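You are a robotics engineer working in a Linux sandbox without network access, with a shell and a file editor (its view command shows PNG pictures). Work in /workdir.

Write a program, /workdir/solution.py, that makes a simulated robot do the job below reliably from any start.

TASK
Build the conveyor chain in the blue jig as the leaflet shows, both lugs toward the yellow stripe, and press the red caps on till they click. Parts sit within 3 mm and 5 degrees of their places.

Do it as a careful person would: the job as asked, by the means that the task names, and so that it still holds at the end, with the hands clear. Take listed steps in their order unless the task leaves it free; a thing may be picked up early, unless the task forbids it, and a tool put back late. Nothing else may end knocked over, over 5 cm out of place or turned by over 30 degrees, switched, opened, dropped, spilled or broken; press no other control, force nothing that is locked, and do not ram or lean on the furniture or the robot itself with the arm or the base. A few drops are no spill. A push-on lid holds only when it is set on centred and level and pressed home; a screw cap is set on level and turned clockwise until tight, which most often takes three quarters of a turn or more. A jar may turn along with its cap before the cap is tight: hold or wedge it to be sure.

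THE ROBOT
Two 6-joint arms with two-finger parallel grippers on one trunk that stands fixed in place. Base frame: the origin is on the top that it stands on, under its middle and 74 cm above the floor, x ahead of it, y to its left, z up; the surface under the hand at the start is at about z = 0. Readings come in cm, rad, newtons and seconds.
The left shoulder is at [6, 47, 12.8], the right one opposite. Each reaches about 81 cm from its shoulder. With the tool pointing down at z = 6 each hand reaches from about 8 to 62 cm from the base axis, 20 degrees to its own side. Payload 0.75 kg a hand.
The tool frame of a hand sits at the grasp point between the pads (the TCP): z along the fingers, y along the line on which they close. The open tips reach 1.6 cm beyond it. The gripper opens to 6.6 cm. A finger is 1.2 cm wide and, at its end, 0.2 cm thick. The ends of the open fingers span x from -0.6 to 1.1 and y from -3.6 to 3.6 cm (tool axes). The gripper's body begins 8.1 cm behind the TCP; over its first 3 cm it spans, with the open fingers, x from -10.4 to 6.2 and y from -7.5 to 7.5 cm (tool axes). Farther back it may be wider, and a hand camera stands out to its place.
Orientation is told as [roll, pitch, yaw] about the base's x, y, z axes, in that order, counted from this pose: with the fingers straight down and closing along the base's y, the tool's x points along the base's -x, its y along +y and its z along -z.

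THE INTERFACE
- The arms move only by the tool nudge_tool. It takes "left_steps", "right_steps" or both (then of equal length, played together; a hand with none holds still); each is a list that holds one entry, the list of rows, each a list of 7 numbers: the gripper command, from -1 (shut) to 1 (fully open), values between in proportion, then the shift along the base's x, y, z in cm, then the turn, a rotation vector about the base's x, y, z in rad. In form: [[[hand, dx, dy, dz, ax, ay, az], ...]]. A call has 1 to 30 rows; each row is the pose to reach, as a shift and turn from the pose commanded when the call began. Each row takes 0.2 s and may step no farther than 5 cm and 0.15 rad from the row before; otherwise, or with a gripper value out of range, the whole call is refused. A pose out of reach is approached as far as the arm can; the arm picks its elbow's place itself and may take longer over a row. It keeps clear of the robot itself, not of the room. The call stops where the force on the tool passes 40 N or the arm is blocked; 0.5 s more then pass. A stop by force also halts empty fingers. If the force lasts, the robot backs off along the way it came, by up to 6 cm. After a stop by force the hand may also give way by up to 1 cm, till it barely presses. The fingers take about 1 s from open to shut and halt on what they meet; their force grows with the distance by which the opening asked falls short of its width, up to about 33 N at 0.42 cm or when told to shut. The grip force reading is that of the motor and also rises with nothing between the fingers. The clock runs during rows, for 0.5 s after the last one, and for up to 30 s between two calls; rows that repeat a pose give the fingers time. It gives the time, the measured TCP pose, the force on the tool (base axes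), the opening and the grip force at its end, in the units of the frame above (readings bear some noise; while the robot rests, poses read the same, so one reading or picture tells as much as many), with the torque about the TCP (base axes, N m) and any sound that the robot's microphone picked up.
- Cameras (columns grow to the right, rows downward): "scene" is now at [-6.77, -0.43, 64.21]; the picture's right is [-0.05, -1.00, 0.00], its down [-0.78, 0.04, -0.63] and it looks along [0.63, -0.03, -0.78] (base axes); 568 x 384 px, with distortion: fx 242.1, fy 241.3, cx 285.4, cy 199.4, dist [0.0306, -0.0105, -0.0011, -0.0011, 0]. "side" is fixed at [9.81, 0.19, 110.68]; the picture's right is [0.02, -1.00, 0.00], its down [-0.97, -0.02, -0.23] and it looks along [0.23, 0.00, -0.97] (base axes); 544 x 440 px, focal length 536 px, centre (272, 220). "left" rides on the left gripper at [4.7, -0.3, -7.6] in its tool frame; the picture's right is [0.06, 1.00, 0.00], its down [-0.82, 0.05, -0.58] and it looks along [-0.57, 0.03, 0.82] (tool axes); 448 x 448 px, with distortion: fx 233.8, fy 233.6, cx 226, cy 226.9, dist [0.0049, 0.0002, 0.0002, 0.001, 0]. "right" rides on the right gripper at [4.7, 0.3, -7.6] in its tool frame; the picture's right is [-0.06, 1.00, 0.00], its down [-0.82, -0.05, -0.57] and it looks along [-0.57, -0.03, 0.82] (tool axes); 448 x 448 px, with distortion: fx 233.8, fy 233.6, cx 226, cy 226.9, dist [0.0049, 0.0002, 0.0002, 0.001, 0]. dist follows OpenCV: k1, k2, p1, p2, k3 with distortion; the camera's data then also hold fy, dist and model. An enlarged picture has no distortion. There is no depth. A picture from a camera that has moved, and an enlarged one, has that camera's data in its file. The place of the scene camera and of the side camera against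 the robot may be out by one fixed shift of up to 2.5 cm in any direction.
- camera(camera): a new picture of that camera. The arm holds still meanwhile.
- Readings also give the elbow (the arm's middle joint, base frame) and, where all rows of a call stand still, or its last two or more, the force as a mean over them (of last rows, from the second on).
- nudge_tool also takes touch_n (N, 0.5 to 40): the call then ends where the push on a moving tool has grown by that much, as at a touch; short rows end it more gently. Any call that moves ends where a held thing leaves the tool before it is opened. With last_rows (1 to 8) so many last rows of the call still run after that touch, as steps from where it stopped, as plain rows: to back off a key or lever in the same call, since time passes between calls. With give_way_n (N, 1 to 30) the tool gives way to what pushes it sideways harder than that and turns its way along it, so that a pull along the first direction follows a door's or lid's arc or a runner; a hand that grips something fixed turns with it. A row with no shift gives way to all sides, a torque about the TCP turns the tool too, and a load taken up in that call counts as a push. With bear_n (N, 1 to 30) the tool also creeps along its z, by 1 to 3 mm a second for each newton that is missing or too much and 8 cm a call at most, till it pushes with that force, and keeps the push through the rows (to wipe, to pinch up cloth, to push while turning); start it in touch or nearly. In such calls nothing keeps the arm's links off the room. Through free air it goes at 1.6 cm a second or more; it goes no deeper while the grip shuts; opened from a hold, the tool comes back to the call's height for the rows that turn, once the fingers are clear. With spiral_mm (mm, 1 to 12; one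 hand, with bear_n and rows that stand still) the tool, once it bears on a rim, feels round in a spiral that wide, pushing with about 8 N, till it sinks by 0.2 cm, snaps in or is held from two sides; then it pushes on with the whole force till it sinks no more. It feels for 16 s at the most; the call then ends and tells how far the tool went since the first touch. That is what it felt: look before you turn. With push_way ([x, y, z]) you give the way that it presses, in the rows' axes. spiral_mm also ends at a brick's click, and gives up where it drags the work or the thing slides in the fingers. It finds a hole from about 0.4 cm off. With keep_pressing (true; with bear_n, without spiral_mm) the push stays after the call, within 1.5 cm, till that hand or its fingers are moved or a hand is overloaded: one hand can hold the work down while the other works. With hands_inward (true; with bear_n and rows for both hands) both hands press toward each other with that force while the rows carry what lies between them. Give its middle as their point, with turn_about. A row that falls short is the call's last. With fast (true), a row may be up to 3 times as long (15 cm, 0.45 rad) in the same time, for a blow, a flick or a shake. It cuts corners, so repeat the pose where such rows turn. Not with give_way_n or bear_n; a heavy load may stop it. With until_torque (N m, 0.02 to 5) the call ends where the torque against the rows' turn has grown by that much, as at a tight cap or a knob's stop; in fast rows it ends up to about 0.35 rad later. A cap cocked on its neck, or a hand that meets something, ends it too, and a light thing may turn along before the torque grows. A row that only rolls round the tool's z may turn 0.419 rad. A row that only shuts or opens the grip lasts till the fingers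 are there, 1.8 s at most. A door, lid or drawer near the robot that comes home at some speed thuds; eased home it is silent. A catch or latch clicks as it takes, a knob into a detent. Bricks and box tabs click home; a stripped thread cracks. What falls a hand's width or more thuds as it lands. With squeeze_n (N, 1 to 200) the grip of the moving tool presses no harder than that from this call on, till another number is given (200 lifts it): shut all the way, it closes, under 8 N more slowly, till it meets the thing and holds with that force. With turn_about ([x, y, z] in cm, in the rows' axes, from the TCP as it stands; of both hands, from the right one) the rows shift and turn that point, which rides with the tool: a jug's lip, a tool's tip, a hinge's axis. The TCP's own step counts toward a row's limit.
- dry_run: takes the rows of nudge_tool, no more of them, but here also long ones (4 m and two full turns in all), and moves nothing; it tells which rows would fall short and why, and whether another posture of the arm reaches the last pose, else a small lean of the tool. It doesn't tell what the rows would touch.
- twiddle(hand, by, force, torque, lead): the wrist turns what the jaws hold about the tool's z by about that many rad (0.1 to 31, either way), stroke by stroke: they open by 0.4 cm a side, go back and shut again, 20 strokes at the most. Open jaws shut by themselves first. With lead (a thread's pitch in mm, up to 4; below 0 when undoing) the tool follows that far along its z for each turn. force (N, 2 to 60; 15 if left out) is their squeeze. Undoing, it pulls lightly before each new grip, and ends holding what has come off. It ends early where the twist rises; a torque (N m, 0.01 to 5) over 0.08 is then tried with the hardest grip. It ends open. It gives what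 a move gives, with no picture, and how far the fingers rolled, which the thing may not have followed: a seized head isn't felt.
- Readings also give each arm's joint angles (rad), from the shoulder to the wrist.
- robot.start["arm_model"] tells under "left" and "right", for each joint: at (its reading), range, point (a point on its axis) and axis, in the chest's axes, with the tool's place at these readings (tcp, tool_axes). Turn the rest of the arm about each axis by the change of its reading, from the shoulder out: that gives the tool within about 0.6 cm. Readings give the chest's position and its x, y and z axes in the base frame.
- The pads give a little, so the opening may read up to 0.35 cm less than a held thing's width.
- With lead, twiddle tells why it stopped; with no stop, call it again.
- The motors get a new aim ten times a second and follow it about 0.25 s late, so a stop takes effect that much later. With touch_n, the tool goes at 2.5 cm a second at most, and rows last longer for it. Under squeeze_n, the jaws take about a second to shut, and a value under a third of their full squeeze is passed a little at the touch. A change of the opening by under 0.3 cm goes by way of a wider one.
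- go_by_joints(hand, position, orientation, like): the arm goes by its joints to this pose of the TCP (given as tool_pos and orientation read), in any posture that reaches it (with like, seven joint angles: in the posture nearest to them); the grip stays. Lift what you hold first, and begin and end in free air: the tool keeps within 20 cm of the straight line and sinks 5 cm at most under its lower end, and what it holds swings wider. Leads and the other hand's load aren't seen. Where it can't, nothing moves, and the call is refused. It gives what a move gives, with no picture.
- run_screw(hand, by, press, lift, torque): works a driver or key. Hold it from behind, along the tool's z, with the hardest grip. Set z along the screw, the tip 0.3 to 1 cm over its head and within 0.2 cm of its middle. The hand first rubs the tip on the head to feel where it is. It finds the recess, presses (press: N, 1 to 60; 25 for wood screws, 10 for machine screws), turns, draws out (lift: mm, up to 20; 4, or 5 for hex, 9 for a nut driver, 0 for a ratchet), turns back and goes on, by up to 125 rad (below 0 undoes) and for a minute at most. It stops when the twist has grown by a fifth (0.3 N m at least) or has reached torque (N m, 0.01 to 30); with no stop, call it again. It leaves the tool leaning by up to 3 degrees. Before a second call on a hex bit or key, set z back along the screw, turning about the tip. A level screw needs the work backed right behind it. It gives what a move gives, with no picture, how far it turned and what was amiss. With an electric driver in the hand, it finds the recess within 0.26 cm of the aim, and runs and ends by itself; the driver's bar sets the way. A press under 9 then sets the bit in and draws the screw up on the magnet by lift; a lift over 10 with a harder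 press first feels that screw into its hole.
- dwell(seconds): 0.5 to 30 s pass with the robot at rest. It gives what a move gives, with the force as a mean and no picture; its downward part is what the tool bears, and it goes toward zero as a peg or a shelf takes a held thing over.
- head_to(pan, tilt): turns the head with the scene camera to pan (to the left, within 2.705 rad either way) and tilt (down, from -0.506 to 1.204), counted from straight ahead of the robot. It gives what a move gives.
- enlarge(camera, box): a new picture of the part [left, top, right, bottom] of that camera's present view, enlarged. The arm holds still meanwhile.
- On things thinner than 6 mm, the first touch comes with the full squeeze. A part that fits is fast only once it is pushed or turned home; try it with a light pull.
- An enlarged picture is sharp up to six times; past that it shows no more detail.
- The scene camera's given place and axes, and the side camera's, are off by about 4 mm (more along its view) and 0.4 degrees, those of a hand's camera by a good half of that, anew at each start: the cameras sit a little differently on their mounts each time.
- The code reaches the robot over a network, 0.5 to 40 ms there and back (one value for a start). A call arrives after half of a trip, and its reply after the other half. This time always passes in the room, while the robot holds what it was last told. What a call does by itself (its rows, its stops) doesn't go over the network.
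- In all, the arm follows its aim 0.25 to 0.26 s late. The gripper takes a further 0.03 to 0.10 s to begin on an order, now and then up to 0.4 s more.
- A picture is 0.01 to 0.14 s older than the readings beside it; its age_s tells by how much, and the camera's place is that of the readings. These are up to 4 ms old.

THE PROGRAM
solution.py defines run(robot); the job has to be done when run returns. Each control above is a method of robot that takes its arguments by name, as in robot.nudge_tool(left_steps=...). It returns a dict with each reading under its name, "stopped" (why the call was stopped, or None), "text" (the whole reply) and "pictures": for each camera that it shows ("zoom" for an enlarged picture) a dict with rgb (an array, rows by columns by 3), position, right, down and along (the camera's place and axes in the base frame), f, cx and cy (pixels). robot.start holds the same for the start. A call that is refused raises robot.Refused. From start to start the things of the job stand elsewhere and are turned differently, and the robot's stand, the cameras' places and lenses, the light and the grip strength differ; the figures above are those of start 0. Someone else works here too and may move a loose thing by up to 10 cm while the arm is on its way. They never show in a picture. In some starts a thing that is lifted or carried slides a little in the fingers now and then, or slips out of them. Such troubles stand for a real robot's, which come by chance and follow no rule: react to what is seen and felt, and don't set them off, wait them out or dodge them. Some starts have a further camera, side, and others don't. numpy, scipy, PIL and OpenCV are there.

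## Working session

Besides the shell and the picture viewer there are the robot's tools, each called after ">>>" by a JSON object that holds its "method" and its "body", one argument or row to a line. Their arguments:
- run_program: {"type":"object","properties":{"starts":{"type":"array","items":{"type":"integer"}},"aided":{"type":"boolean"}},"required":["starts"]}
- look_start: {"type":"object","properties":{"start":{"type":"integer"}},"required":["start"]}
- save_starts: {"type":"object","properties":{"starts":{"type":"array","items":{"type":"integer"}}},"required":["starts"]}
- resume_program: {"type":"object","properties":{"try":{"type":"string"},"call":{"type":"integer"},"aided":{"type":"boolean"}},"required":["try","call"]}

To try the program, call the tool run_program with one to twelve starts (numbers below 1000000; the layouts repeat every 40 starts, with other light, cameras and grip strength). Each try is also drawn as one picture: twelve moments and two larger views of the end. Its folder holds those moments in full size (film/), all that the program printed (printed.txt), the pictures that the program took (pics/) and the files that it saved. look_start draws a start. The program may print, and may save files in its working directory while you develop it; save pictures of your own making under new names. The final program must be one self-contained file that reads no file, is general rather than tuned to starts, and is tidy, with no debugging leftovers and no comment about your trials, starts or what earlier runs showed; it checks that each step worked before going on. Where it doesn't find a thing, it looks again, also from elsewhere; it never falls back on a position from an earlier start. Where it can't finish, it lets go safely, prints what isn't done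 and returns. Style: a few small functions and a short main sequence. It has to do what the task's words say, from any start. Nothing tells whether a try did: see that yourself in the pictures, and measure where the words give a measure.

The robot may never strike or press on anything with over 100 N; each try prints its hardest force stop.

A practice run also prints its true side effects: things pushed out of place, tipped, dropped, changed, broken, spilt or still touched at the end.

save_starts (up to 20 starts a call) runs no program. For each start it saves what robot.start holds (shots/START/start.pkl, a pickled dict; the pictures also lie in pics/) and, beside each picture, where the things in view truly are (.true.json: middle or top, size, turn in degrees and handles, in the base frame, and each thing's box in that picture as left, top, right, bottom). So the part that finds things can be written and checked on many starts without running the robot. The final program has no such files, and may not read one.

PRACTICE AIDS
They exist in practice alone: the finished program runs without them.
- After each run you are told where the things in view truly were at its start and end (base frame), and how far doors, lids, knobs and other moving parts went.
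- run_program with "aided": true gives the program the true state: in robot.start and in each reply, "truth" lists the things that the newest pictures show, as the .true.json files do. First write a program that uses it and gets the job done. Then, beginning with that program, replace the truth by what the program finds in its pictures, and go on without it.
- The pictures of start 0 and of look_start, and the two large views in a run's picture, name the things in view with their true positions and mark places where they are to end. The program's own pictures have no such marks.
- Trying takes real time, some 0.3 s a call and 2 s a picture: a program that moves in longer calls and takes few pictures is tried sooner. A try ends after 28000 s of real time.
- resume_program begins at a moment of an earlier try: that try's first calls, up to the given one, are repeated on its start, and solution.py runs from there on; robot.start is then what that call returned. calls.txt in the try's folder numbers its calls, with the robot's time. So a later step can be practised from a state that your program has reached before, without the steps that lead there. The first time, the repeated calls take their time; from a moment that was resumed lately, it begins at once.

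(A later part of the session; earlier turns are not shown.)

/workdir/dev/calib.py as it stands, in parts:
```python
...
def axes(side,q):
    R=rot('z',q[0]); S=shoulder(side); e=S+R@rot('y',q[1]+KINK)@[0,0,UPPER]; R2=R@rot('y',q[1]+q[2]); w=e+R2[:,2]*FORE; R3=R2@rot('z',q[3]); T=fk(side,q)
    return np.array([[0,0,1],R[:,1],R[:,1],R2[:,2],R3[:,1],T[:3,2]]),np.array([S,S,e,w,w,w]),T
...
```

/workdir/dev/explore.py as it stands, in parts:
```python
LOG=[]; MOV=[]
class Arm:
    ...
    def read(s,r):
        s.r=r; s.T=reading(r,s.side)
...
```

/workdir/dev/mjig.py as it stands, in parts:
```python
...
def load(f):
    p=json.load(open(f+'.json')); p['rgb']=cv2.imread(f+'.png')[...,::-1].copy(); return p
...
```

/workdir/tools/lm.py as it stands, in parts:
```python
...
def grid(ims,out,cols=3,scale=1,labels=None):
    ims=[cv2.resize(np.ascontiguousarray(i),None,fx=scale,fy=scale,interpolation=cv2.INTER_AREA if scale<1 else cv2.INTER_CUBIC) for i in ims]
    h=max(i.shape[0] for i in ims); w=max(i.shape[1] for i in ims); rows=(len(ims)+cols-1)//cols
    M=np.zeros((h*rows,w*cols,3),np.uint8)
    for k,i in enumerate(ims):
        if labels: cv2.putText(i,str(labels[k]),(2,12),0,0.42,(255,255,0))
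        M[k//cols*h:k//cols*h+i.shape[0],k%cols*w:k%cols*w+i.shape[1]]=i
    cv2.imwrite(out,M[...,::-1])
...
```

>>> {"method": "run_program", "body": {
  "starts": [0,1,3,7,8,12,17,18,19]
}}

```text
start 0: the program ran to its end; ended at 49 s after 38 calls; force stops 0; side effects: none; picture: runs/007_start0/film.png
truly, at the start (base frame, cm): pin link middle [27.1, 6.5, 2.3], turned 130.0 degrees; lug plate middle [30.3, -27.1, 1.4], turned -86.0 degrees; pin link middle [18.5, 29.2, 2.3], turned 144.0 degrees; lug plate middle [55.2, -36.1, 1.4], turned -59.0 degrees; bush link middle [58.0, 30.7, 1.4], turned 152.0 degrees; inner plate middle [33.7, 38.7, 1.6], turned -106.0 degrees; bush link middle [45.9, 9.6, 1.4], turned -53.0 degrees; inner plate middle [39.5, 36.9, 1.6], turned -109.0 degrees; bush link middle [45.3, 0.7, 1.4], turned 16.0 degrees; inner plate middle [45.2, 35.1, 1.6], turned -106.0 degrees; chain roller middle [43.4, -17.3, 0.9], turned 3.0 degrees; chain roller middle [23.8, -30.9, 0.9], turned -7.0 degrees; chain roller middle [46.7, -27.5, 0.9], turned 107.0 degrees; chain roller middle [45.0, -7.8, 0.9], turned 4.0 degrees; chain roller middle [61.4, -24.6, 0.9], turned 150.0 degrees; chain roller middle [49.0, -16.4, 0.9], turned 80.0 degrees
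truly, at the end (base frame, cm): pin link middle [27.1, 6.5, 2.3], turned 130.0 degrees; lug plate middle [30.3, -27.1, 1.4], turned -86.0 degrees; pin link middle [18.5, 29.2, 2.3], turned 144.0 degrees; lug plate middle [55.2, -36.1, 1.4], turned -59.0 degrees; bush link middle [58.0, 30.7, 1.4], turned 152.0 degrees; inner plate middle [33.7, 38.7, 1.6], turned -106.0 degrees; bush link middle [45.9, 9.6, 1.4], turned -53.0 degrees; inner plate middle [39.5, 36.9, 1.6], turned -109.0 degrees; bush link middle [45.3, 0.7, 1.4], turned 16.0 degrees; inner plate middle [45.2, 35.1, 1.6], turned -106.0 degrees; chain roller middle [43.4, -17.3, 0.9], turned 3.0 degrees; chain roller middle [23.8, -30.9, 0.9], turned -7.0 degrees; chain roller middle [46.7, -27.5, 0.9], turned 107.0 degrees; chain roller middle [45.0, -7.8, 0.9], turned 4.0 degrees; chain roller middle [61.4, -24.6, 0.9], turned 150.0 degrees; chain roller middle [49.0, -16.4, 0.9], turned 80.0 degrees

start 1: the program ran to its end; ended at 49 s after 38 calls; force stops 0; side effects: none; picture: runs/007_start1/film.png
truly, at the start (base frame, cm): pin link middle [15.3, 23.7, 2.3], turned 132.0 degrees; lug plate middle [28.2, -35.3, 1.4], turned -163.0 degrees; pin link middle [22.0, 7.1, 2.3], turned -6.0 degrees; lug plate middle [63.5, -34.5, 1.4], turned 42.0 degrees; bush link middle [42.8, 14.0, 1.4], turned -43.0 degrees; inner plate middle [39.3, 26.9, 1.6], turned -76.0 degrees; bush link middle [23.8, -2.0, 1.4], turned 137.0 degrees; inner plate middle [45.1, 28.2, 1.6], turned -79.0 degrees; bush link middle [44.1, -9.0, 1.4], turned 96.0 degrees; inner plate middle [50.9, 29.6, 1.6], turned -76.0 degrees; chain roller middle [23.6, -47.4, 0.9], turned 175.0 degrees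; chain roller middle [15.6, -17.6, 0.9], turned -57.0 degrees; chain roller middle [30.3, -23.2, 0.9], turned 59.0 degrees; chain roller middle [50.9, -35.4, 0.9], turned -68.0 degrees; chain roller middle [23.4, -12.6, 0.9], turned -159.0 degrees; chain roller middle [38.1, -45.8, 0.9], turned 65.0 degrees
truly, at the end (base frame, cm): pin link middle [15.3, 23.7, 2.3], turned 132.0 degrees; lug plate middle [28.2, -35.3, 1.4], turned -163.0 degrees; pin link middle [22.0, 7.1, 2.3], turned -6.0 degrees; lug plate middle [63.5, -34.5, 1.4], turned 42.0 degrees; bush link middle [42.8, 14.0, 1.4], turned -43.0 degrees; inner plate middle [39.3, 26.9, 1.6], turned -76.0 degrees; bush link middle [23.8, -2.0, 1.4], turned 137.0 degrees; inner plate middle [45.1, 28.2, 1.6], turned -79.0 degrees; bush link middle [44.1, -9.0, 1.4], turned 96.0 degrees; inner plate middle [50.9, 29.6, 1.6], turned -76.0 degrees; chain roller middle [23.6, -47.4, 0.9], turned 175.0 degrees; chain roller middle [15.6, -17.6, 0.9], turned -57.0 degrees; chain roller middle [30.3, -23.2, 0.9], turned 59.0 degrees; chain roller middle [50.9, -35.4, 0.9], turned -68.0 degrees; chain roller middle [23.4, -12.6, 0.9], turned -159.0 degrees; chain roller middle [38.1, -45.8, 0.9], turned 65.0 degrees

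start 3: the program ran to its end; ended at 48 s after 37 calls; force stops 0; side effects: none; picture: runs/007_start3/film.png
truly, at the start (base frame, cm): pin link middle [33.6, -7.7, 2.3], turned 105.0 degrees; lug plate middle [14.6, -29.9, 1.4], turned -79.0 degrees; pin link middle [12.8, 9.9, 2.3], turned -82.0 degrees; lug plate middle [28.9, -37.5, 1.4], turned -48.0 degrees; bush link middle [34.7, 13.2, 1.4], turned 66.0 degrees; inner plate middle [15.6, 30.6, 1.6], turned -86.0 degrees; bush link middle [16.0, -11.7, 1.4], turned 115.0 degrees; inner plate middle [21.6, 31.0, 1.6], turned -89.0 degrees; bush link middle [50.7, -28.4, 1.4], turned -173.0 degrees; inner plate middle [27.6, 31.3, 1.6], turned -86.0 degrees; chain roller middle [40.5, -8.4, 0.9], turned -76.0 degrees; chain roller middle [37.8, -29.7, 0.9], turned -111.0 degrees; chain roller middle [39.8, -19.9, 0.9], turned 68.0 degrees; chain roller middle [-0.9, -23.8, 0.9], turned -78.0 degrees; chain roller middle [6.0, -18.6, 0.9], turned 163.0 degrees; chain roller middle [31.4, -18.0, 0.9], turned -52.0 degrees
truly, at the end (base frame, cm): pin link middle [33.6, -7.7, 2.3], turned 105.0 degrees; lug plate middle [14.6, -29.9, 1.4], turned -79.0 degrees; pin link middle [12.8, 9.9, 2.3], turned -82.0 degrees; lug plate middle [28.9, -37.5, 1.4], turned -48.0 degrees; bush link middle [34.7, 13.2, 1.4], turned 66.0 degrees; inner plate middle [15.6, 30.6, 1.6], turned -86.0 degrees; bush link middle [16.0, -11.7, 1.4], turned 115.0 degrees; inner plate middle [21.6, 31.0, 1.6], turned -89.0 degrees; bush link middle [50.7, -28.4, 1.4], turned -173.0 degrees; inner plate middle [27.6, 31.3, 1.6], turned -86.0 degrees; chain roller middle [40.5, -8.4, 0.9], turned -76.0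 degrees; chain roller middle [37.8, -29.7, 0.9], turned -111.0 degrees; chain roller middle [39.8, -19.9, 0.9], turned 68.0 degrees; chain roller middle [-0.9, -23.8, 0.9], turned -78.0 degrees; chain roller middle [6.0, -18.6, 0.9], turned 163.0 degrees; chain roller middle [31.4, -18.0, 0.9], turned -52.0 degrees

start 7: the program ran to its end; ended at 48 s after 37 calls; force stops 0; side effects: none; picture: runs/007_start7/film.png
truly, at the start (base frame, cm): pin link middle [11.3, 8.4, 2.3], turned 140.0 degrees; lug plate middle [48.4, -35.1, 1.4], turned -9.0 degrees; pin link middle [22.5, 28.0, 2.3], turned 176.0 degrees; lug plate middle [46.0, -25.0, 1.4], turned 2.0 degrees; bush link middle [42.9, 24.8, 1.4], turned -27.0 degrees; inner plate middle [35.8, 38.3, 1.6], turned -77.0 degrees; bush link middle [56.1, 27.8, 1.4], turned -179.0 degrees; inner plate middle [41.6, 39.5, 1.6], turned -80.0 degrees; bush link middle [47.1, -1.8, 1.4], turned 48.0 degrees; inner plate middle [47.5, 40.8, 1.6], turned -77.0 degrees; chain roller middle [50.3, 11.2, 0.9], turned -20.0 degrees; chain roller middle [30.2, 6.3, 0.9], turned 54.0 degrees; chain roller middle [42.2, -11.7, 0.9], turned 58.0 degrees; chain roller middle [55.7, -25.2, 0.9], turned -116.0 degrees; chain roller middle [9.5, -18.9, 0.9], turned 171.0 degrees; chain roller middle [19.9, -3.5, 0.9], turned 4.0 degrees
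truly, at the end (base frame, cm): pin link middle [11.3, 8.4, 2.3], turned 140.0 degrees; lug plate middle [48.4, -35.1, 1.4], turned -9.0 degrees; pin link middle [22.5, 28.0, 2.3], turned 176.0 degrees; lug plate middle [46.0, -25.0, 1.4], turned 2.0 degrees; bush link middle [42.9, 24.8, 1.4], turned -27.0 degrees; inner plate middle [35.8, 38.3, 1.6], turned -77.0 degrees; bush link middle [56.1, 27.8, 1.4], turned -179.0 degrees; inner plate middle [41.6, 39.5, 1.6], turned -80.0 degrees; bush link middle [47.1, -1.8, 1.4], turned 48.0 degrees; inner plate middle [47.5, 40.8, 1.6], turned -77.0 degrees; chain roller middle [50.3, 11.2, 0.9], turned -20.0 degrees; chain roller middle [30.2, 6.3, 0.9], turned 54.0 degrees; chain roller middle [42.2, -11.7, 0.9], turned 58.0 degrees; chain roller middle [55.7, -25.2, 0.9], turned -116.0 degrees; chain roller middle [9.5, -18.9, 0.9], turned 171.0 degrees; chain roller middle [19.9, -3.5, 0.9], turned 4.0 degrees

start 8: the program ran to its end; ended at 48 s after 38 calls; force stops 0; side effects: none; picture: runs/007_start8/film.png
truly, at the start (base frame, cm): pin link middle [15.6, -10.7, 2.3], turned 171.0 degrees; lug plate middle [24.2, -19.3, 1.4], turned -4.0 degrees; pin link middle [32.7, 39.9, 2.3], turned 122.0 degrees; lug plate middle [39.8, -26.5, 1.4], turned -161.0 degrees; bush link middle [46.6, 18.0, 1.4], turned -107.0 degrees; inner plate middle [44.2, 32.5, 1.6], turned -85.0 degrees; bush link middle [46.0, 3.9, 1.4], turned -86.0 degrees; inner plate middle [50.2, 32.9, 1.6], turned -88.0 degrees; bush link middle [47.5, -9.1, 1.4], turned -86.0 degrees; inner plate middle [56.2, 33.3, 1.6], turned -85.0 degrees; chain roller middle [64.1, -24.2, 0.9], turned -84.0 degrees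; chain roller middle [20.6, -3.8, 0.9], turned 64.0 degrees; chain roller middle [57.5, -26.6, 0.9], turned -65.0 degrees; chain roller middle [48.8, -41.6, 0.9], turned -100.0 degrees; chain roller middle [42.6, -33.4, 0.9], turned -104.0 degrees; chain roller middle [20.3, -28.1, 0.9], turned -53.0 degrees
truly, at the end (base frame, cm): pin link middle [15.6, -10.7, 2.3], turned 171.0 degrees; lug plate middle [24.2, -19.3, 1.4], turned -4.0 degrees; pin link middle [32.7, 39.9, 2.3], turned 122.0 degrees; lug plate middle [39.8, -26.5, 1.4], turned -161.0 degrees; bush link middle [46.6, 18.0, 1.4], turned -107.0 degrees; inner plate middle [44.2, 32.5, 1.6], turned -85.0 degrees; bush link middle [46.0, 3.9, 1.4], turned -86.0 degrees; inner plate middle [50.2, 32.9, 1.6], turned -88.0 degrees; bush link middle [47.5, -9.1, 1.4], turned -86.0 degrees; inner plate middle [56.2, 33.3, 1.6], turned -85.0 degrees; chain roller middle [64.1, -24.2, 0.9], turned -84.0 degrees; chain roller middle [20.6, -3.8, 0.9], turned 64.0 degrees; chain roller middle [57.5, -26.6, 0.9], turned -65.0 degrees; chain roller middle [48.8, -41.6, 0.9], turned -100.0 degrees; chain roller middle [42.6, -33.4, 0.9], turned -104.0 degrees; chain roller middle [20.3, -28.1, 0.9], turned -53.0 degrees

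start 12: the program ran to its end; ended at 47 s after 37 calls; force stops 0; side effects: none; picture: runs/007_start12/film.png
truly, at the start (base frame, cm): pin link middle [12.7, 21.7, 2.3], turned 47.0 degrees; lug plate middle [20.4, -19.7, 1.4], turned -69.0 degrees; pin link middle [7.2, 32.7, 2.3], turned -9.0 degrees; lug plate middle [8.2, -32.5, 1.4], turned 54.0 degrees; bush link middle [31.7, 25.4, 1.4], turned -91.0 degrees; inner plate middle [21.7, 35.7, 1.6], turned -69.0 degrees; bush link middle [35.3, 14.0, 1.4], turned 107.0 degrees; inner plate middle [27.4, 37.7, 1.6], turned -72.0 degrees; bush link middle [14.9, 7.0, 1.4], turned -109.0 degrees; inner plate middle [33.0, 39.8, 1.6], turned -69.0 degrees; chain roller middle [34.4, 3.2, 0.9], turned 89.0 degrees; chain roller middle [36.1, -43.0, 0.9], turned 145.0 degrees; chain roller middle [28.1, -20.0, 0.9], turned -13.0 degrees; chain roller middle [34.5, -28.8, 0.9], turned -159.0 degrees; chain roller middle [38.6, -36.6, 0.9], turned -135.0 degrees; chain roller middle [39.3, -7.9, 0.9], turned 139.0 degrees
truly, at the end (base frame, cm): pin link middle [12.7, 21.7, 2.3], turned 47.0 degrees; lug plate middle [20.4, -19.7, 1.4], turned -69.0 degrees; pin link middle [7.2, 32.7, 2.3], turned -9.0 degrees; lug plate middle [8.2, -32.5, 1.4], turned 54.0 degrees; bush link middle [31.7, 25.4, 1.4], turned -91.0 degrees; inner plate middle [21.7, 35.7, 1.6], turned -69.0 degrees; bush link middle [35.3, 14.0, 1.4], turned 107.0 degrees; inner plate middle [27.4, 37.7, 1.6], turned -72.0 degrees; bush link middle [14.9, 7.0, 1.4], turned -109.0 degrees; inner plate middle [33.0, 39.8, 1.6], turned -69.0 degrees; chain roller middle [34.4, 3.2, 0.9], turned 89.0 degrees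; chain roller middle [36.1, -43.0, 0.9], turned 145.0 degrees; chain roller middle [28.1, -20.0, 0.9], turned -13.0 degrees; chain roller middle [34.5, -28.8, 0.9], turned -159.0 degrees; chain roller middle [38.6, -36.6, 0.9], turned -135.0 degrees; chain roller middle [39.3, -7.9, 0.9], turned 139.0 degrees

start 17: the program ran to its end; ended at 48 s after 37 calls; force stops 0; side effects: none; picture: runs/007_start17/film.png
truly, at the start (base frame, cm): pin link middle [3.9, 22.4, 2.3], turned -159.0 degrees; lug plate middle [38.2, -14.2, 1.4], turned 94.0 degrees; pin link middle [17.1, 20.1, 2.3], turned -76.0 degrees; lug plate middle [18.1, -2.1, 1.4], turned -85.0 degrees; bush link middle [32.9, 43.3, 1.4], turned -176.0 degrees; inner plate middle [27.2, 33.2, 1.6], turned -83.0 degrees; bush link middle [35.0, 12.7, 1.4], turned 4.0 degrees; inner plate middle [33.1, 33.8, 1.6], turned -86.0 degrees; bush link middle [39.0, -1.3, 1.4], turned 91.0 degrees; inner plate middle [39.1, 34.4, 1.6], turned -83.0 degrees; chain roller middle [5.5, -18.6, 0.9], turned -83.0 degrees; chain roller middle [31.3, -22.7, 0.9], turned 70.0 degrees; chain roller middle [55.1, -19.2, 0.9], turned -25.0 degrees; chain roller middle [45.4, -23.0, 0.9], turned -16.0 degrees; chain roller middle [0.8, -29.6, 0.9], turned -168.0 degrees; chain roller middle [24.5, -19.4, 0.9], turned -35.0 degrees
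truly, at the end (base frame, cm): pin link middle [3.9, 22.4, 2.3], turned -159.0 degrees; lug plate middle [38.2, -14.2, 1.4], turned 94.0 degrees; pin link middle [17.1, 20.1, 2.3], turned -76.0 degrees; lug plate middle [18.1, -2.1, 1.4], turned -85.0 degrees; bush link middle [32.9, 43.3, 1.4], turned -176.0 degrees; inner plate middle [27.2, 33.2, 1.6], turned -83.0 degrees; bush link middle [35.0, 12.7, 1.4], turned 4.0 degrees; inner plate middle [33.1, 33.8, 1.6], turned -86.0 degrees; bush link middle [39.0, -1.3, 1.4], turned 91.0 degrees; inner plate middle [39.1, 34.4, 1.6], turned -83.0 degrees; chain roller middle [5.5, -18.6, 0.9], turned -83.0 degrees; chain roller middle [31.3, -22.7, 0.9], turned 70.0 degrees; chain roller middle [55.1, -19.2, 0.9], turned -25.0 degrees; chain roller middle [45.4, -23.0, 0.9], turned -16.0 degrees; chain roller middle [0.8, -29.6, 0.9], turned -168.0 degrees; chain roller middle [24.5, -19.4, 0.9], turned -35.0 degrees

start 18: the program ran to its end; ended at 48 s after 37 calls; force stops 0; side effects: none; picture: runs/007_start18/film.png
truly, at the start (base frame, cm): pin link middle [35.0, -5.0, 2.3], turned 165.0 degrees; lug plate middle [19.5, -26.2, 1.4], turned 74.0 degrees; pin link middle [11.2, 5.6, 2.3], turned -76.0 degrees; lug plate middle [49.5, -42.5, 1.4], turned 17.0 degrees; bush link middle [7.4, 20.0, 1.4], turned -155.0 degrees; inner plate middle [28.1, 26.0, 1.6], turned -76.0 degrees; bush link middle [36.0, 3.7, 1.4], turned 16.0 degrees; inner plate middle [34.0, 27.3, 1.6], turned -79.0 degrees; bush link middle [34.4, -16.0, 1.4], turned 114.0 degrees; inner plate middle [39.8, 28.7, 1.6], turned -76.0 degrees; chain roller middle [9.1, -14.9, 0.9], turned 71.0 degrees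; chain roller middle [18.1, -46.3, 0.9], turned 160.0 degrees; chain roller middle [34.5, -26.6, 0.9], turned 96.0 degrees; chain roller middle [28.1, -40.6, 0.9], turned 145.0 degrees; chain roller middle [5.0, -34.1, 0.9], turned 142.0 degrees; chain roller middle [31.9, -49.1, 0.9], turned -132.0 degrees
truly, at the end (base frame, cm): pin link middle [35.0, -5.0, 2.3], turned 165.0 degrees; lug plate middle [19.5, -26.2, 1.4], turned 74.0 degrees; pin link middle [11.2, 5.6, 2.3], turned -76.0 degrees; lug plate middle [49.5, -42.5, 1.4], turned 17.0 degrees; bush link middle [7.4, 20.0, 1.4], turned -155.0 degrees; inner plate middle [28.1, 26.0, 1.6], turned -76.0 degrees; bush link middle [36.0, 3.7, 1.4], turned 16.0 degrees; inner plate middle [34.0, 27.3, 1.6], turned -79.0 degrees; bush link middle [34.4, -16.0, 1.4], turned 114.0 degrees; inner plate middle [39.8, 28.7, 1.6], turned -76.0 degrees; chain roller middle [9.1, -14.9, 0.9], turned 71.0 degrees; chain roller middle [18.1, -46.3, 0.9], turned 160.0 degrees; chain roller middle [34.5, -26.6, 0.9], turned 96.0 degrees; chain roller middle [28.1, -40.6, 0.9], turned 145.0 degrees; chain roller middle [5.0, -34.1, 0.9], turned 142.0 degrees; chain roller middle [31.9, -49.1, 0.9], turned -132.0 degrees

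start 19: the program ran to its end; ended at 47 s after 37 calls; force stops 0; side effects: none; picture: runs/007_start19/film.png
truly, at the start (base frame, cm): pin link middle [17.4, 7.6, 2.3], turned -105.0 degrees; lug plate middle [24.0, -48.7, 1.4], turned 16.0 degrees; pin link middle [23.1, 19.1, 2.3], turned -108.0 degrees; lug plate middle [36.6, -37.4, 1.4], turned -142.0 degrees; bush link middle [40.9, 15.2, 1.4], turned -145.0 degrees; inner plate middle [24.6, 30.2, 1.6], turned -92.0 degrees; bush link middle [25.7, -4.0, 1.4], turned 98.0 degrees; inner plate middle [30.6, 29.9, 1.6], turned -95.0 degrees; bush link middle [41.1, -9.6, 1.4], turned 132.0 degrees; inner plate middle [36.6, 29.6, 1.6], turned -92.0 degrees; chain roller middle [42.4, -25.5, 0.9], turned 104.0 degrees; chain roller middle [53.7, -33.7, 0.9], turned -112.0 degrees; chain roller middle [45.5, -17.3, 0.9], turned 96.0 degrees; chain roller middle [9.8, 0.8, 0.9], turned 64.0 degrees; chain roller middle [6.6, -25.7, 0.9], turned 76.0 degrees; chain roller middle [24.7, -26.8, 0.9], turned -23.0 degrees
truly, at the end (base frame, cm): pin link middle [17.4, 7.6, 2.3], turned -105.0 degrees; lug plate middle [24.0, -48.7, 1.4], turned 16.0 degrees; pin link middle [23.1, 19.1, 2.3], turned -108.0 degrees; lug plate middle [36.6, -37.4, 1.4], turned -142.0 degrees; bush link middle [40.9, 15.2, 1.4], turned -145.0 degrees; inner plate middle [24.6, 30.2, 1.6], turned -92.0 degrees; bush link middle [25.7, -4.0, 1.4], turned 98.0 degrees; inner plate middle [30.6, 29.9, 1.6], turned -95.0 degrees; bush link middle [41.1, -9.6, 1.4], turned 132.0 degrees; inner plate middle [36.6, 29.6, 1.6], turned -92.0 degrees; chain roller middle [42.4, -25.5, 0.9], turned 104.0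 degrees; chain roller middle [53.7, -33.7, 0.9], turned -112.0 degrees; chain roller middle [45.5, -17.3, 0.9], turned 96.0 degrees; chain roller middle [9.8, 0.8, 0.9], turned 64.0 degrees; chain roller middle [6.6, -25.7, 0.9], turned 76.0 degrees; chain roller middle [24.7, -26.8, 0.9], turned -23.0 degrees
```

```bash
cd /workdir; mkdir -p src
cat > src/10_geometry.py <<'EOF'
"""Builds the conveyor chain in the blue jig.

The scene camera finds the jig and the parts. Each part is then picked and set down under the
hand's own camera, by fitting the known shapes to the edges in its pictures. Lengths are in cm
and angles in rad. A pose is a 4 x 4 matrix; the table top is at z = 0.
"""
from dataclasses import dataclass
from itertools import product

import cv2
import numpy as np
from scipy.spatial.transform import Rotation


class Trouble(Exception):
    """A step did not work."""


# ---------------------------------------------------------------- geometry

def pose(position=(0, 0, 0), rotation=np.eye(3)):
    matrix = np.eye(4)
    matrix[:3, :3], matrix[:3, 3] = rotation, position
    return matrix


def shift(x=0.0, y=0.0, z=0.0):
    return pose((x, y, z))


def turn(axis, angle):
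    i, j = {"x": (1, 2), "y": (2, 0), "z": (0, 1)}[axis]
    matrix = np.eye(4)
    matrix[i, i] = matrix[j, j] = np.cos(angle)
    matrix[j, i], matrix[i, j] = np.sin(angle), -np.sin(angle)
    return matrix


def inverse(frame):
    return pose(-frame[:3, :3].T @ frame[:3, 3], frame[:3, :3].T)


def apply(frame, points):
    return np.asarray(points) @ frame[:3, :3].T + frame[:3, 3]


def twist(vector):
    """The pose of six numbers: a shift and a rotation vector."""
    return pose(vector[:3], Rotation.from_rotvec(vector[3:]).as_matrix())


def untwist(frame):
    return np.r_[frame[:3, 3], Rotation.from_matrix(frame[:3, :3]).as_rotvec()]


def difference(goal, start):
    """The shift and the turn from start to goal, in the outer axes."""
    return np.r_[goal[:3, 3] - start[:3, 3], untwist(goal @ inverse(start))[3:]]


def heading(frame):
    return np.arctan2(frame[1, 0], frame[0, 0])


def lean(frame):
    return np.arccos(np.clip(frame[2, 2], -1, 1))


def spread(*deviations):
    """A covariance from three deviations in cm and three in degrees."""
    return np.diag(np.r_[deviations[:3], np.radians(deviations[3:])] ** 2 + 1e-10)
EOF
cat > src/20_shapes.py <<'EOF'
# ---------------------------------------------------------------- shapes

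PITCH = 6.3
HALF = PITCH / 2
PLATE = 0.4
JIG_TOP = 1.25
SPACING = 0.2


def line(start, end):
    """Points along an edge, each with the edge's direction."""
    start, way = np.array(start, float), np.subtract(end, start)
    length = np.linalg.norm(way)
    count = max(2, round(length / SPACING))
    share = (np.arange(count)[:, None] + 0.5) / count
    return np.c_[start + share * way, np.tile(way / length, (count, 1))]


def circle(x, radius, z):
    count = 4 * max(5, round(np.pi * radius / SPACING / 2))
    angle = 2 * np.pi * (np.arange(count) + 0.5) / count
    cos, sin = np.cos(angle), np.sin(angle)
    return np.c_[x + radius * cos, radius * sin, z + 0 * cos, -sin, cos, 0 * cos]


def oval(radius, z):
    ends = circle(0, radius, z)
    ends[:, 0] += HALF * np.sign(ends[:, 0])
    return np.vstack([ends] + [line((-HALF, y, z), (HALF, y, z)) for y in (-radius, radius)])


def rectangle(x0, x1, y0, y1, z):
    return np.vstack([line((x0, y, z), (x1, y, z)) for y in (y0, y1)]
                     + [line((x, y0, z), (x, y1, z)) for x in (x0, x1)])


class Shape:
    """The edges that a thing shows and the solids by which it hides others.

    A post is an upright cylinder (x, radius, bottom, top). A solid is an upright rounded box
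    (x, y, half length, half width, rounding, bottom, top, radius of the holes at its ends).
    """

    def __init__(self, edges, posts=(), solids=()):
        self.edges, self.posts, self.solids = np.vstack(edges), list(posts), list(solids)

    def plus(self, other, x, z):
        """This shape together with another one that stands at x and z."""
        return Shape([self.edges, other.edges + [x, 0, z, 0, 0, 0]],
                     self.posts + [np.add(post, (x, 0, z, z)) for post in other.posts],
                     self.solids + [np.add(solid, (x, 0, 0, 0, 0, z, z, 0)) for solid in other.solids])

    def outline(self, eye):
        """The edges and the sides of the posts, as seen from the eye."""
        edges = [self.edges]
        for (x, radius, bottom, top), side in product(self.posts, (-1, 1)):
            angle = np.arctan2(eye[1], eye[0] - x)
            angle += side * np.arccos(radius / max(radius, np.hypot(eye[0] - x, eye[1])))
            foot = x + radius * np.cos(angle), radius * np.sin(angle)
            edges.append(line((*foot, bottom), (*foot, top)))
        return np.vstack(edges)

    def hides(self, points, eye, margin):
        """Which points the solids, grown by the margin, hide from an eye above them."""
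        hidden = np.zeros(len(points), bool)
        slope = (eye[:2] - points[:, :2]) / (eye[2] - points[:, 2:])
        posts = [(x, 0, 0, 0, radius, bottom, top, 0) for x, radius, bottom, top in self.posts]
        for x, y, length, width, rounding, bottom, top, hole in self.solids + posts:
            start = points[:, :2] - (x, y)
            low, high = np.maximum(bottom - points[:, 2], 0), top + margin - points[:, 2]
            nearest = np.clip(-(start * slope).sum(1) / ((slope ** 2).sum(1) + 1e-9), low, high)
            rise = np.vstack([nearest, low + np.outer((0, 0.1, 0.3, 0.6, 1), high - low)])
            out = np.abs(start + slope * rise[..., None]) - (length, width)
            depth = np.linalg.norm(np.maximum(out, 0), axis=2) + np.minimum(out.max(2), 0)
            inside = depth < rounding + margin
            if hole:
                flare = np.maximum(points[:, 2] + rise - top + 0.1, 0)
                inside &= np.linalg.norm(out, axis=2) > hole + flare - margin
            hidden |= inside.any(0) & (high > low)
        return hidden


def link_shape(rings, posts=(), hole=0.0):
    """A chain plate with the given rings (radius, z) and posts at both of its ends."""
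    ends = (-HALF, HALF)
    return Shape([oval(1.385, PLATE - 0.015), oval(1.4, 0.05)] + [circle(x, *ring) for x in ends for ring in rings],
                 [(x, *post) for x in ends for post in posts], [(0, 0, HALF, 0, 1.385, 0.1, PLATE - 0.015, hole)])


def lug_plate_shape():
    plate = link_shape([(0.53, PLATE), (0.43, 0.3), (0.43, 0.1)], hole=0.43)
    edges = [plate.edges[(abs(plate.edges[:, 0]) > 1.5) | (plate.edges[:, 1] < 0)],
             rectangle(-1.5, 1.5, 2.02, 2.4, 2.7), line((-1.5, 2.4, 0), (1.5, 2.4, 0))]
    for x in (-1.5, 1.5):
        edges += [line((x, 2.02, PLATE), (x, 2.02, 2.7)), line((x, 2.4, 0), (x, 2.4, 2.7)),
                  line((x, 1.4, PLATE), (x, 2.02, PLATE))]
    return Shape(edges, solids=plate.solids + [(0, 2.21, 1.5, 0.19, 0, 0, 2.7, 0), (0, 1.7, 1.5, 0.4, 0, 0, PLATE, 0)])


def jig_shape():
    low, high = JIG_TOP, JIG_TOP + PLATE
    edges = [rectangle(-20.45, 20.45, -3.63, 3.63, z) for z in (0, low - 0.02)]
    edges += [rectangle(-18.04, 18.04, 2.75, 3.55, low), rectangle(-1.63, 1.63, -2.15, 2.15, high)]
    solids = [(0, 0, 20.45, 3.63, 0, 0, low - 0.02, 0), (0, 0, 1.63, 2.15, 0, 0, high, 0)]
    posts = []
    for end in (-1, 1):
        x = end * 2.5 * PITCH
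        edges += [rectangle(end * 10.97, end * 17.95, -2.15, 2.15, high), circle(x, 0.28, 3.7), circle(x, 0.4, 3.5),
                  circle(end * 19.3, 0.75, low + 0.12)]
        posts.append((x, 0.4, high, 3.5))
        solids += [(end * 14.46, 0, 3.49, 2.15, 0, 0, high, 0), (end * 19.3, 0, 0, 0, 0.62, 0, low + 0.6, 0)]
        for side, (near, far) in product((-1, 1), ((1.7, 4.55), (8.05, 10.9))):
            edges.append(rectangle(end * near, end * far, side * 1.52, side * 2.15, high))
            solids.append((end * (near + far) / 2, side * 1.835, (far - near) / 2, 0.315, 0, 0, high, 0))
    return Shape(edges, posts, solids)


def finger_shape(opening):
    """The outline of the two fingertips in the hand's frame."""
    edges = []
    for side in (-1, 1):
        y = side * opening / 2
        edges += [line((-0.52, y, 0), (0.52, y, 0)), line((-0.52, y, 0), (-0.92, y, 3.6)),
                  line((0.52, y + side * 0.15, 0), (1.22, y + side * 0.84, 2.6))]
    return Shape(edges)


JIG = jig_shape()
PIN_SHAPE = link_shape([(0.28, 4.5), (0.4, 4.3)], [(0.4, PLATE, 4.3)])
BUSH_SHAPE = link_shape([(0.78, 2.3), (0.68, 2.6), (0.43, 2.65)], [(0.78, PLATE, 2.3), (0.68, 2.3, 2.6)])
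INNER_SHAPE = link_shape([(0.83, PLATE), (0.73, 0.3), (0.73, 0.1)], hole=0.73)
LUG_SHAPE = lug_plate_shape()
ROLLER_SHAPE = Shape([circle(0, *ring) for ring in ((1.7, 0.1), (1.7, 1.78), (1.6, 1.88), (0.94, 1.88), (0.84, 1.78), (0.84, 0.1))],
                     solids=[(0, 0, 0, 0, 1.7, 0.1, 1.78, 0.84)])
CAP_SHAPE = Shape([circle(0, 0.8, 0.03), circle(0, 0.8, 1.22), circle(0, 0.5, 1.42)], [(0, 0.8, 0, 1.22)])
EOF
cat > src/30_vision.py <<'EOF'
# ---------------------------------------------------------------- fitting shapes to pictures

class View:
    """A picture without distortion and the pose of the camera that took it."""

    def __init__(self, rgb, focal, centre, camera):
        self.rgb, self.focal, self.centre, self.camera = rgb, focal, np.asarray(centre), camera
        self.tone = np.log(cv2.GaussianBlur(rgb.astype(np.float32), (0, 0), 0.8) + 50)
        self.fields = {}

    def pixels(self, points):
        seen = apply(inverse(self.camera), points)
        return self.focal * seen[..., :2] / np.maximum(seen[..., 2:], 0.01) + self.centre

    def shows(self, pixels):
        return ((pixels > 3) & (pixels < np.array(self.rgb.shape[1::-1]) - 4)).all(-1)

    def field(self, step):
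        """The edges' directions (as doubled angles) in the picture shrunk by step."""
        if step not in self.fields:
            small = cv2.resize(self.tone, None, fx=1 / step, fy=1 / step, interpolation=cv2.INTER_AREA)
            small = cv2.GaussianBlur(small, (0, 0), 0.6)
            dx, dy = cv2.Sobel(small, -1, 1, 0) / 4, cv2.Sobel(small, -1, 0, 1) / 4
            xx, yy, xy = (dx * dx).sum(2), (dy * dy).sum(2), (dx * dy).sum(2)
            self.fields[step] = np.dstack([xx - yy, 2 * xy]) / (xx + yy + 0.004 * step)[..., None]
        return self.fields[step]

    def crossings(self, pixels, normals, reach):
        """The offsets and the strengths (0 to 1) of the edges along each normal."""
        steps = np.arange(-reach - 2.0, reach + 3)
        track = pixels[:, None] + steps[:, None] * normals[:, None]
        along = (normals[:, ::-1] * (1, -1))[:, None]
        profile = sum(sample(self.tone, track + k * along, cv2.BORDER_REPLICATE) for k in (-2, 0, 2)) / 3
        slope = np.linalg.norm(profile[:, 2:] - profile[:, :-2], axis=2)
        before, here, after = slope[:, :-2], slope[:, 1:-1], slope[:, 2:]
        peak = (here > before) & (here >= after)
        fine = 0.5 * (before - after) / np.minimum(before - 2 * here + after, -1e-9)
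        return steps[2:-2] + np.where(peak, fine, 0), peak * here ** 3 / (here ** 3 + 0.05 ** 3)


def sample(image, pixels, border=cv2.BORDER_CONSTANT):
    return cv2.remap(image, pixels.astype(np.float32), None, cv2.INTER_LINEAR, borderMode=border)


@dataclass
class Fit:
    pose: np.ndarray
    support: float
    offset: np.ndarray
    covariance: np.ndarray


class Fitter:
    """Seeks a shape near a guess; the covariance tells how the guess may be off about the pivot."""

    def __init__(self, view, shape, guess, covariance, pivot=None, hidden=None):
        self.view, self.shape, self.hidden = view, shape, hidden
        self.pivot = guess if pivot is None else pivot
        self.from_pivot = inverse(self.pivot) @ guess
        self.covariance, self.prior = covariance, np.linalg.inv(covariance)

    def pose(self, offset):
        return self.pivot @ twist(offset) @ self.from_pivot

    def visible(self, offset):
        place = self.pose(offset)
        eye = (inverse(place) @ self.view.camera)[:3, 3]
        edges = self.shape.outline(eye)
        edges = edges[self.view.shows(self.view.pixels(apply(place, edges[:, :3])))]
        edges = edges[~self.shape.hides(edges[:, :3], eye, -0.03)]
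        if self.hidden and len(edges):
            edges = edges[~self.hidden(apply(place, edges[:, :3]))]
        return edges

    def project(self, edges, offset):
        """The edges' pixels and normals, and how the pixels change with the offset."""
        place = self.pose(offset)
        pixels = self.view.pixels(apply(place, edges[:, :3]))
        way = self.view.pixels(apply(place, edges[:, :3] + 0.01 * edges[:, 3:])) - pixels
        normals = way[:, ::-1] * (1, -1) / (np.linalg.norm(way, axis=1, keepdims=True) + 1e-9)
        moved = [self.view.pixels(apply(self.pose(offset + step), edges[:, :3])) for step in 1e-4 * np.eye(6)]
        return pixels, normals, (np.array(moved) - pixels) / 1e-4

    def penalty(self, offsets):
        return 0.003 * ((offsets @ self.prior) * offsets).sum(-1)

    def search(self, edges):
        """A few distinct offsets that suit the picture, from a swarm that goes from coarse to fine."""
        random = np.random.default_rng(0)
        edges = edges[random.permutation(len(edges))[:300]]
        pixels, normals, change = self.project(edges, np.zeros(6))
        doubled = np.c_[normals[:, 0] ** 2 - normals[:, 1] ** 2, 2 * normals.prod(1)].astype(np.float32)
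        across = (change * normals).sum(2)
        metric = across @ across.T / len(edges)
        reach = np.sqrt(np.trace(metric @ self.covariance))
        best, scatter = np.zeros((1, 6)), 1.7 * self.covariance
        for step in [step for step in (12, 8, 5, 3) if step < reach / 2] + [2, 1.3]:
            swarm = best[random.integers(len(best), size=2500)]
            swarm = np.vstack([best, swarm + random.standard_normal(swarm.shape) @ np.linalg.cholesky(scatter).T])
            places = (pixels + 0.5 + np.tensordot(swarm, change, 1)) / step - 0.5
            score = np.tensordot(sample(self.view.field(step), places), doubled, 2) / len(edges)
            ranked, best = swarm[np.argsort(self.penalty(swarm) - score)[:600]], []
            while len(ranked) and len(best) < 12:
                best.append(ranked[0])
                apart = ranked - ranked[0]
                ranked = ranked[((apart @ metric) * apart).sum(1) > step ** 2]
            best, scatter = np.array(best), np.linalg.inv(self.prior + metric / (0.6 * step) ** 2)
        return best[:3]

    def refine(self, offset):
        """Draws the shape's edges onto the picture's nearest ones."""
        edges = self.visible(offset)
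        if len(edges) < 20:
            return Fit(self.pose(offset), 0.0, offset, self.covariance)
        for blur in (2.5, 1.6, 1.1):
            pixels, normals, change = self.project(edges, offset)
            across, start = (change * normals).sum(2).T, offset
            places, strengths = self.view.crossings(pixels, normals, int(3 * blur) + 1)
            for _ in range(8):
                misses = places - (across @ (offset - start))[:, None]
                pulls = strengths * np.exp(-misses ** 2 / (2 * blur ** 2))
                total = pulls.sum(1)
                miss = (pulls * misses).sum(1) / (total + 1e-9)
                weight = total / (total + 0.3) * min(1, 150 / len(edges)) / blur ** 2
                information = (across.T * weight) @ across + self.prior
                offset = offset + np.linalg.solve(information, across.T @ (weight * miss) - self.prior @ offset)
        return Fit(self.pose(offset), pulls.max(1).mean(), offset, np.linalg.inv(information))

    def solve(self):
        edges = self.visible(np.zeros(6))
        fits = [self.refine(offset) for offset in (self.search(edges) if len(edges) >= 20 else [np.zeros(6)])]
        return max(fits, key=lambda found: found.support - self.penalty(found.offset))


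def fit(view, shape, guess, covariance, pivot=None, hidden=None):
    return Fitter(view, shape, guess, covariance, pivot, hidden).solve()
EOF
cat > dev/lib.py <<'EOF'
import glob,sys,pickle,time,json,os
for f in sorted(glob.glob('/workdir/src/*.py')): exec(compile(open(f).read(),f,'exec'))
sys.path.insert(0,'/workdir/tools'); from lm import grid; from truth import things
np.set_printoptions(suppress=True,linewidth=200,precision=2)
def draw(view,shape,T,img=None,col=(0,255,0),k=2,hidden=None,gamma=1):
    if img is None: img=cv2.resize((255*(view.rgb/255.)**gamma).astype(np.uint8),None,fx=k,fy=k,interpolation=cv2.INTER_CUBIC)
    E=Fitter(view,shape,T,np.eye(6),hidden=hidden).visible(np.zeros(6))
    for u,v in (view.pixels(apply(T,E[:,:3]))+0.5)*k-0.5: cv2.circle(img,(int(u*16),int(v*16)),10,col,-1,cv2.LINE_AA,4)
    return img
def pic_view(p):
    return View(p['rgb'],p['f'],(p['cx']-.5,p['cy']-.5),pose(p['position'],Rotation.from_matrix(np.c_[p['right'],p['down'],p['along']]).as_matrix()))
EOF
cat > dev/t1.py <<'EOF'
exec(open('/workdir/dev/lib.py').read())
def mosaic(tiles,F=960):
    W,H=int(1.66*F),int(1.04*F); img=np.zeros((H,W,3),np.uint8); c=np.array([W,H])/2
    for p in tiles:
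        v=pic_view(p); k=F/v.focal
        cv2.warpAffine(p['rgb'],np.c_[k*np.eye(2),c-k*v.centre],(W,H),img,borderMode=cv2.BORDER_TRANSPARENT)
    return View(img,F,c,v.camera)
ims=[]
for s in (0,1,3,7,8,12,17,18,19):
    L=pickle.load(open(f'runs/007_start{s}/log.pkl','rb'))[0]
    v=mosaic([l['pic'] for l in L if l['tag']=='tile'])
    X,Y=np.meshgrid(np.arange(80,-8,-0.2),np.arange(58,-70,-0.2),indexing='ij')
    ims.append(sample(v.rgb,v.pixels(np.dstack([X,Y,0*X]))))
grid(ims,'view/a.png',3,1,(0,1,3,7,8,12,17,18,19))
EOF
python3 dev/t1.py
```

```text
(no output)
```

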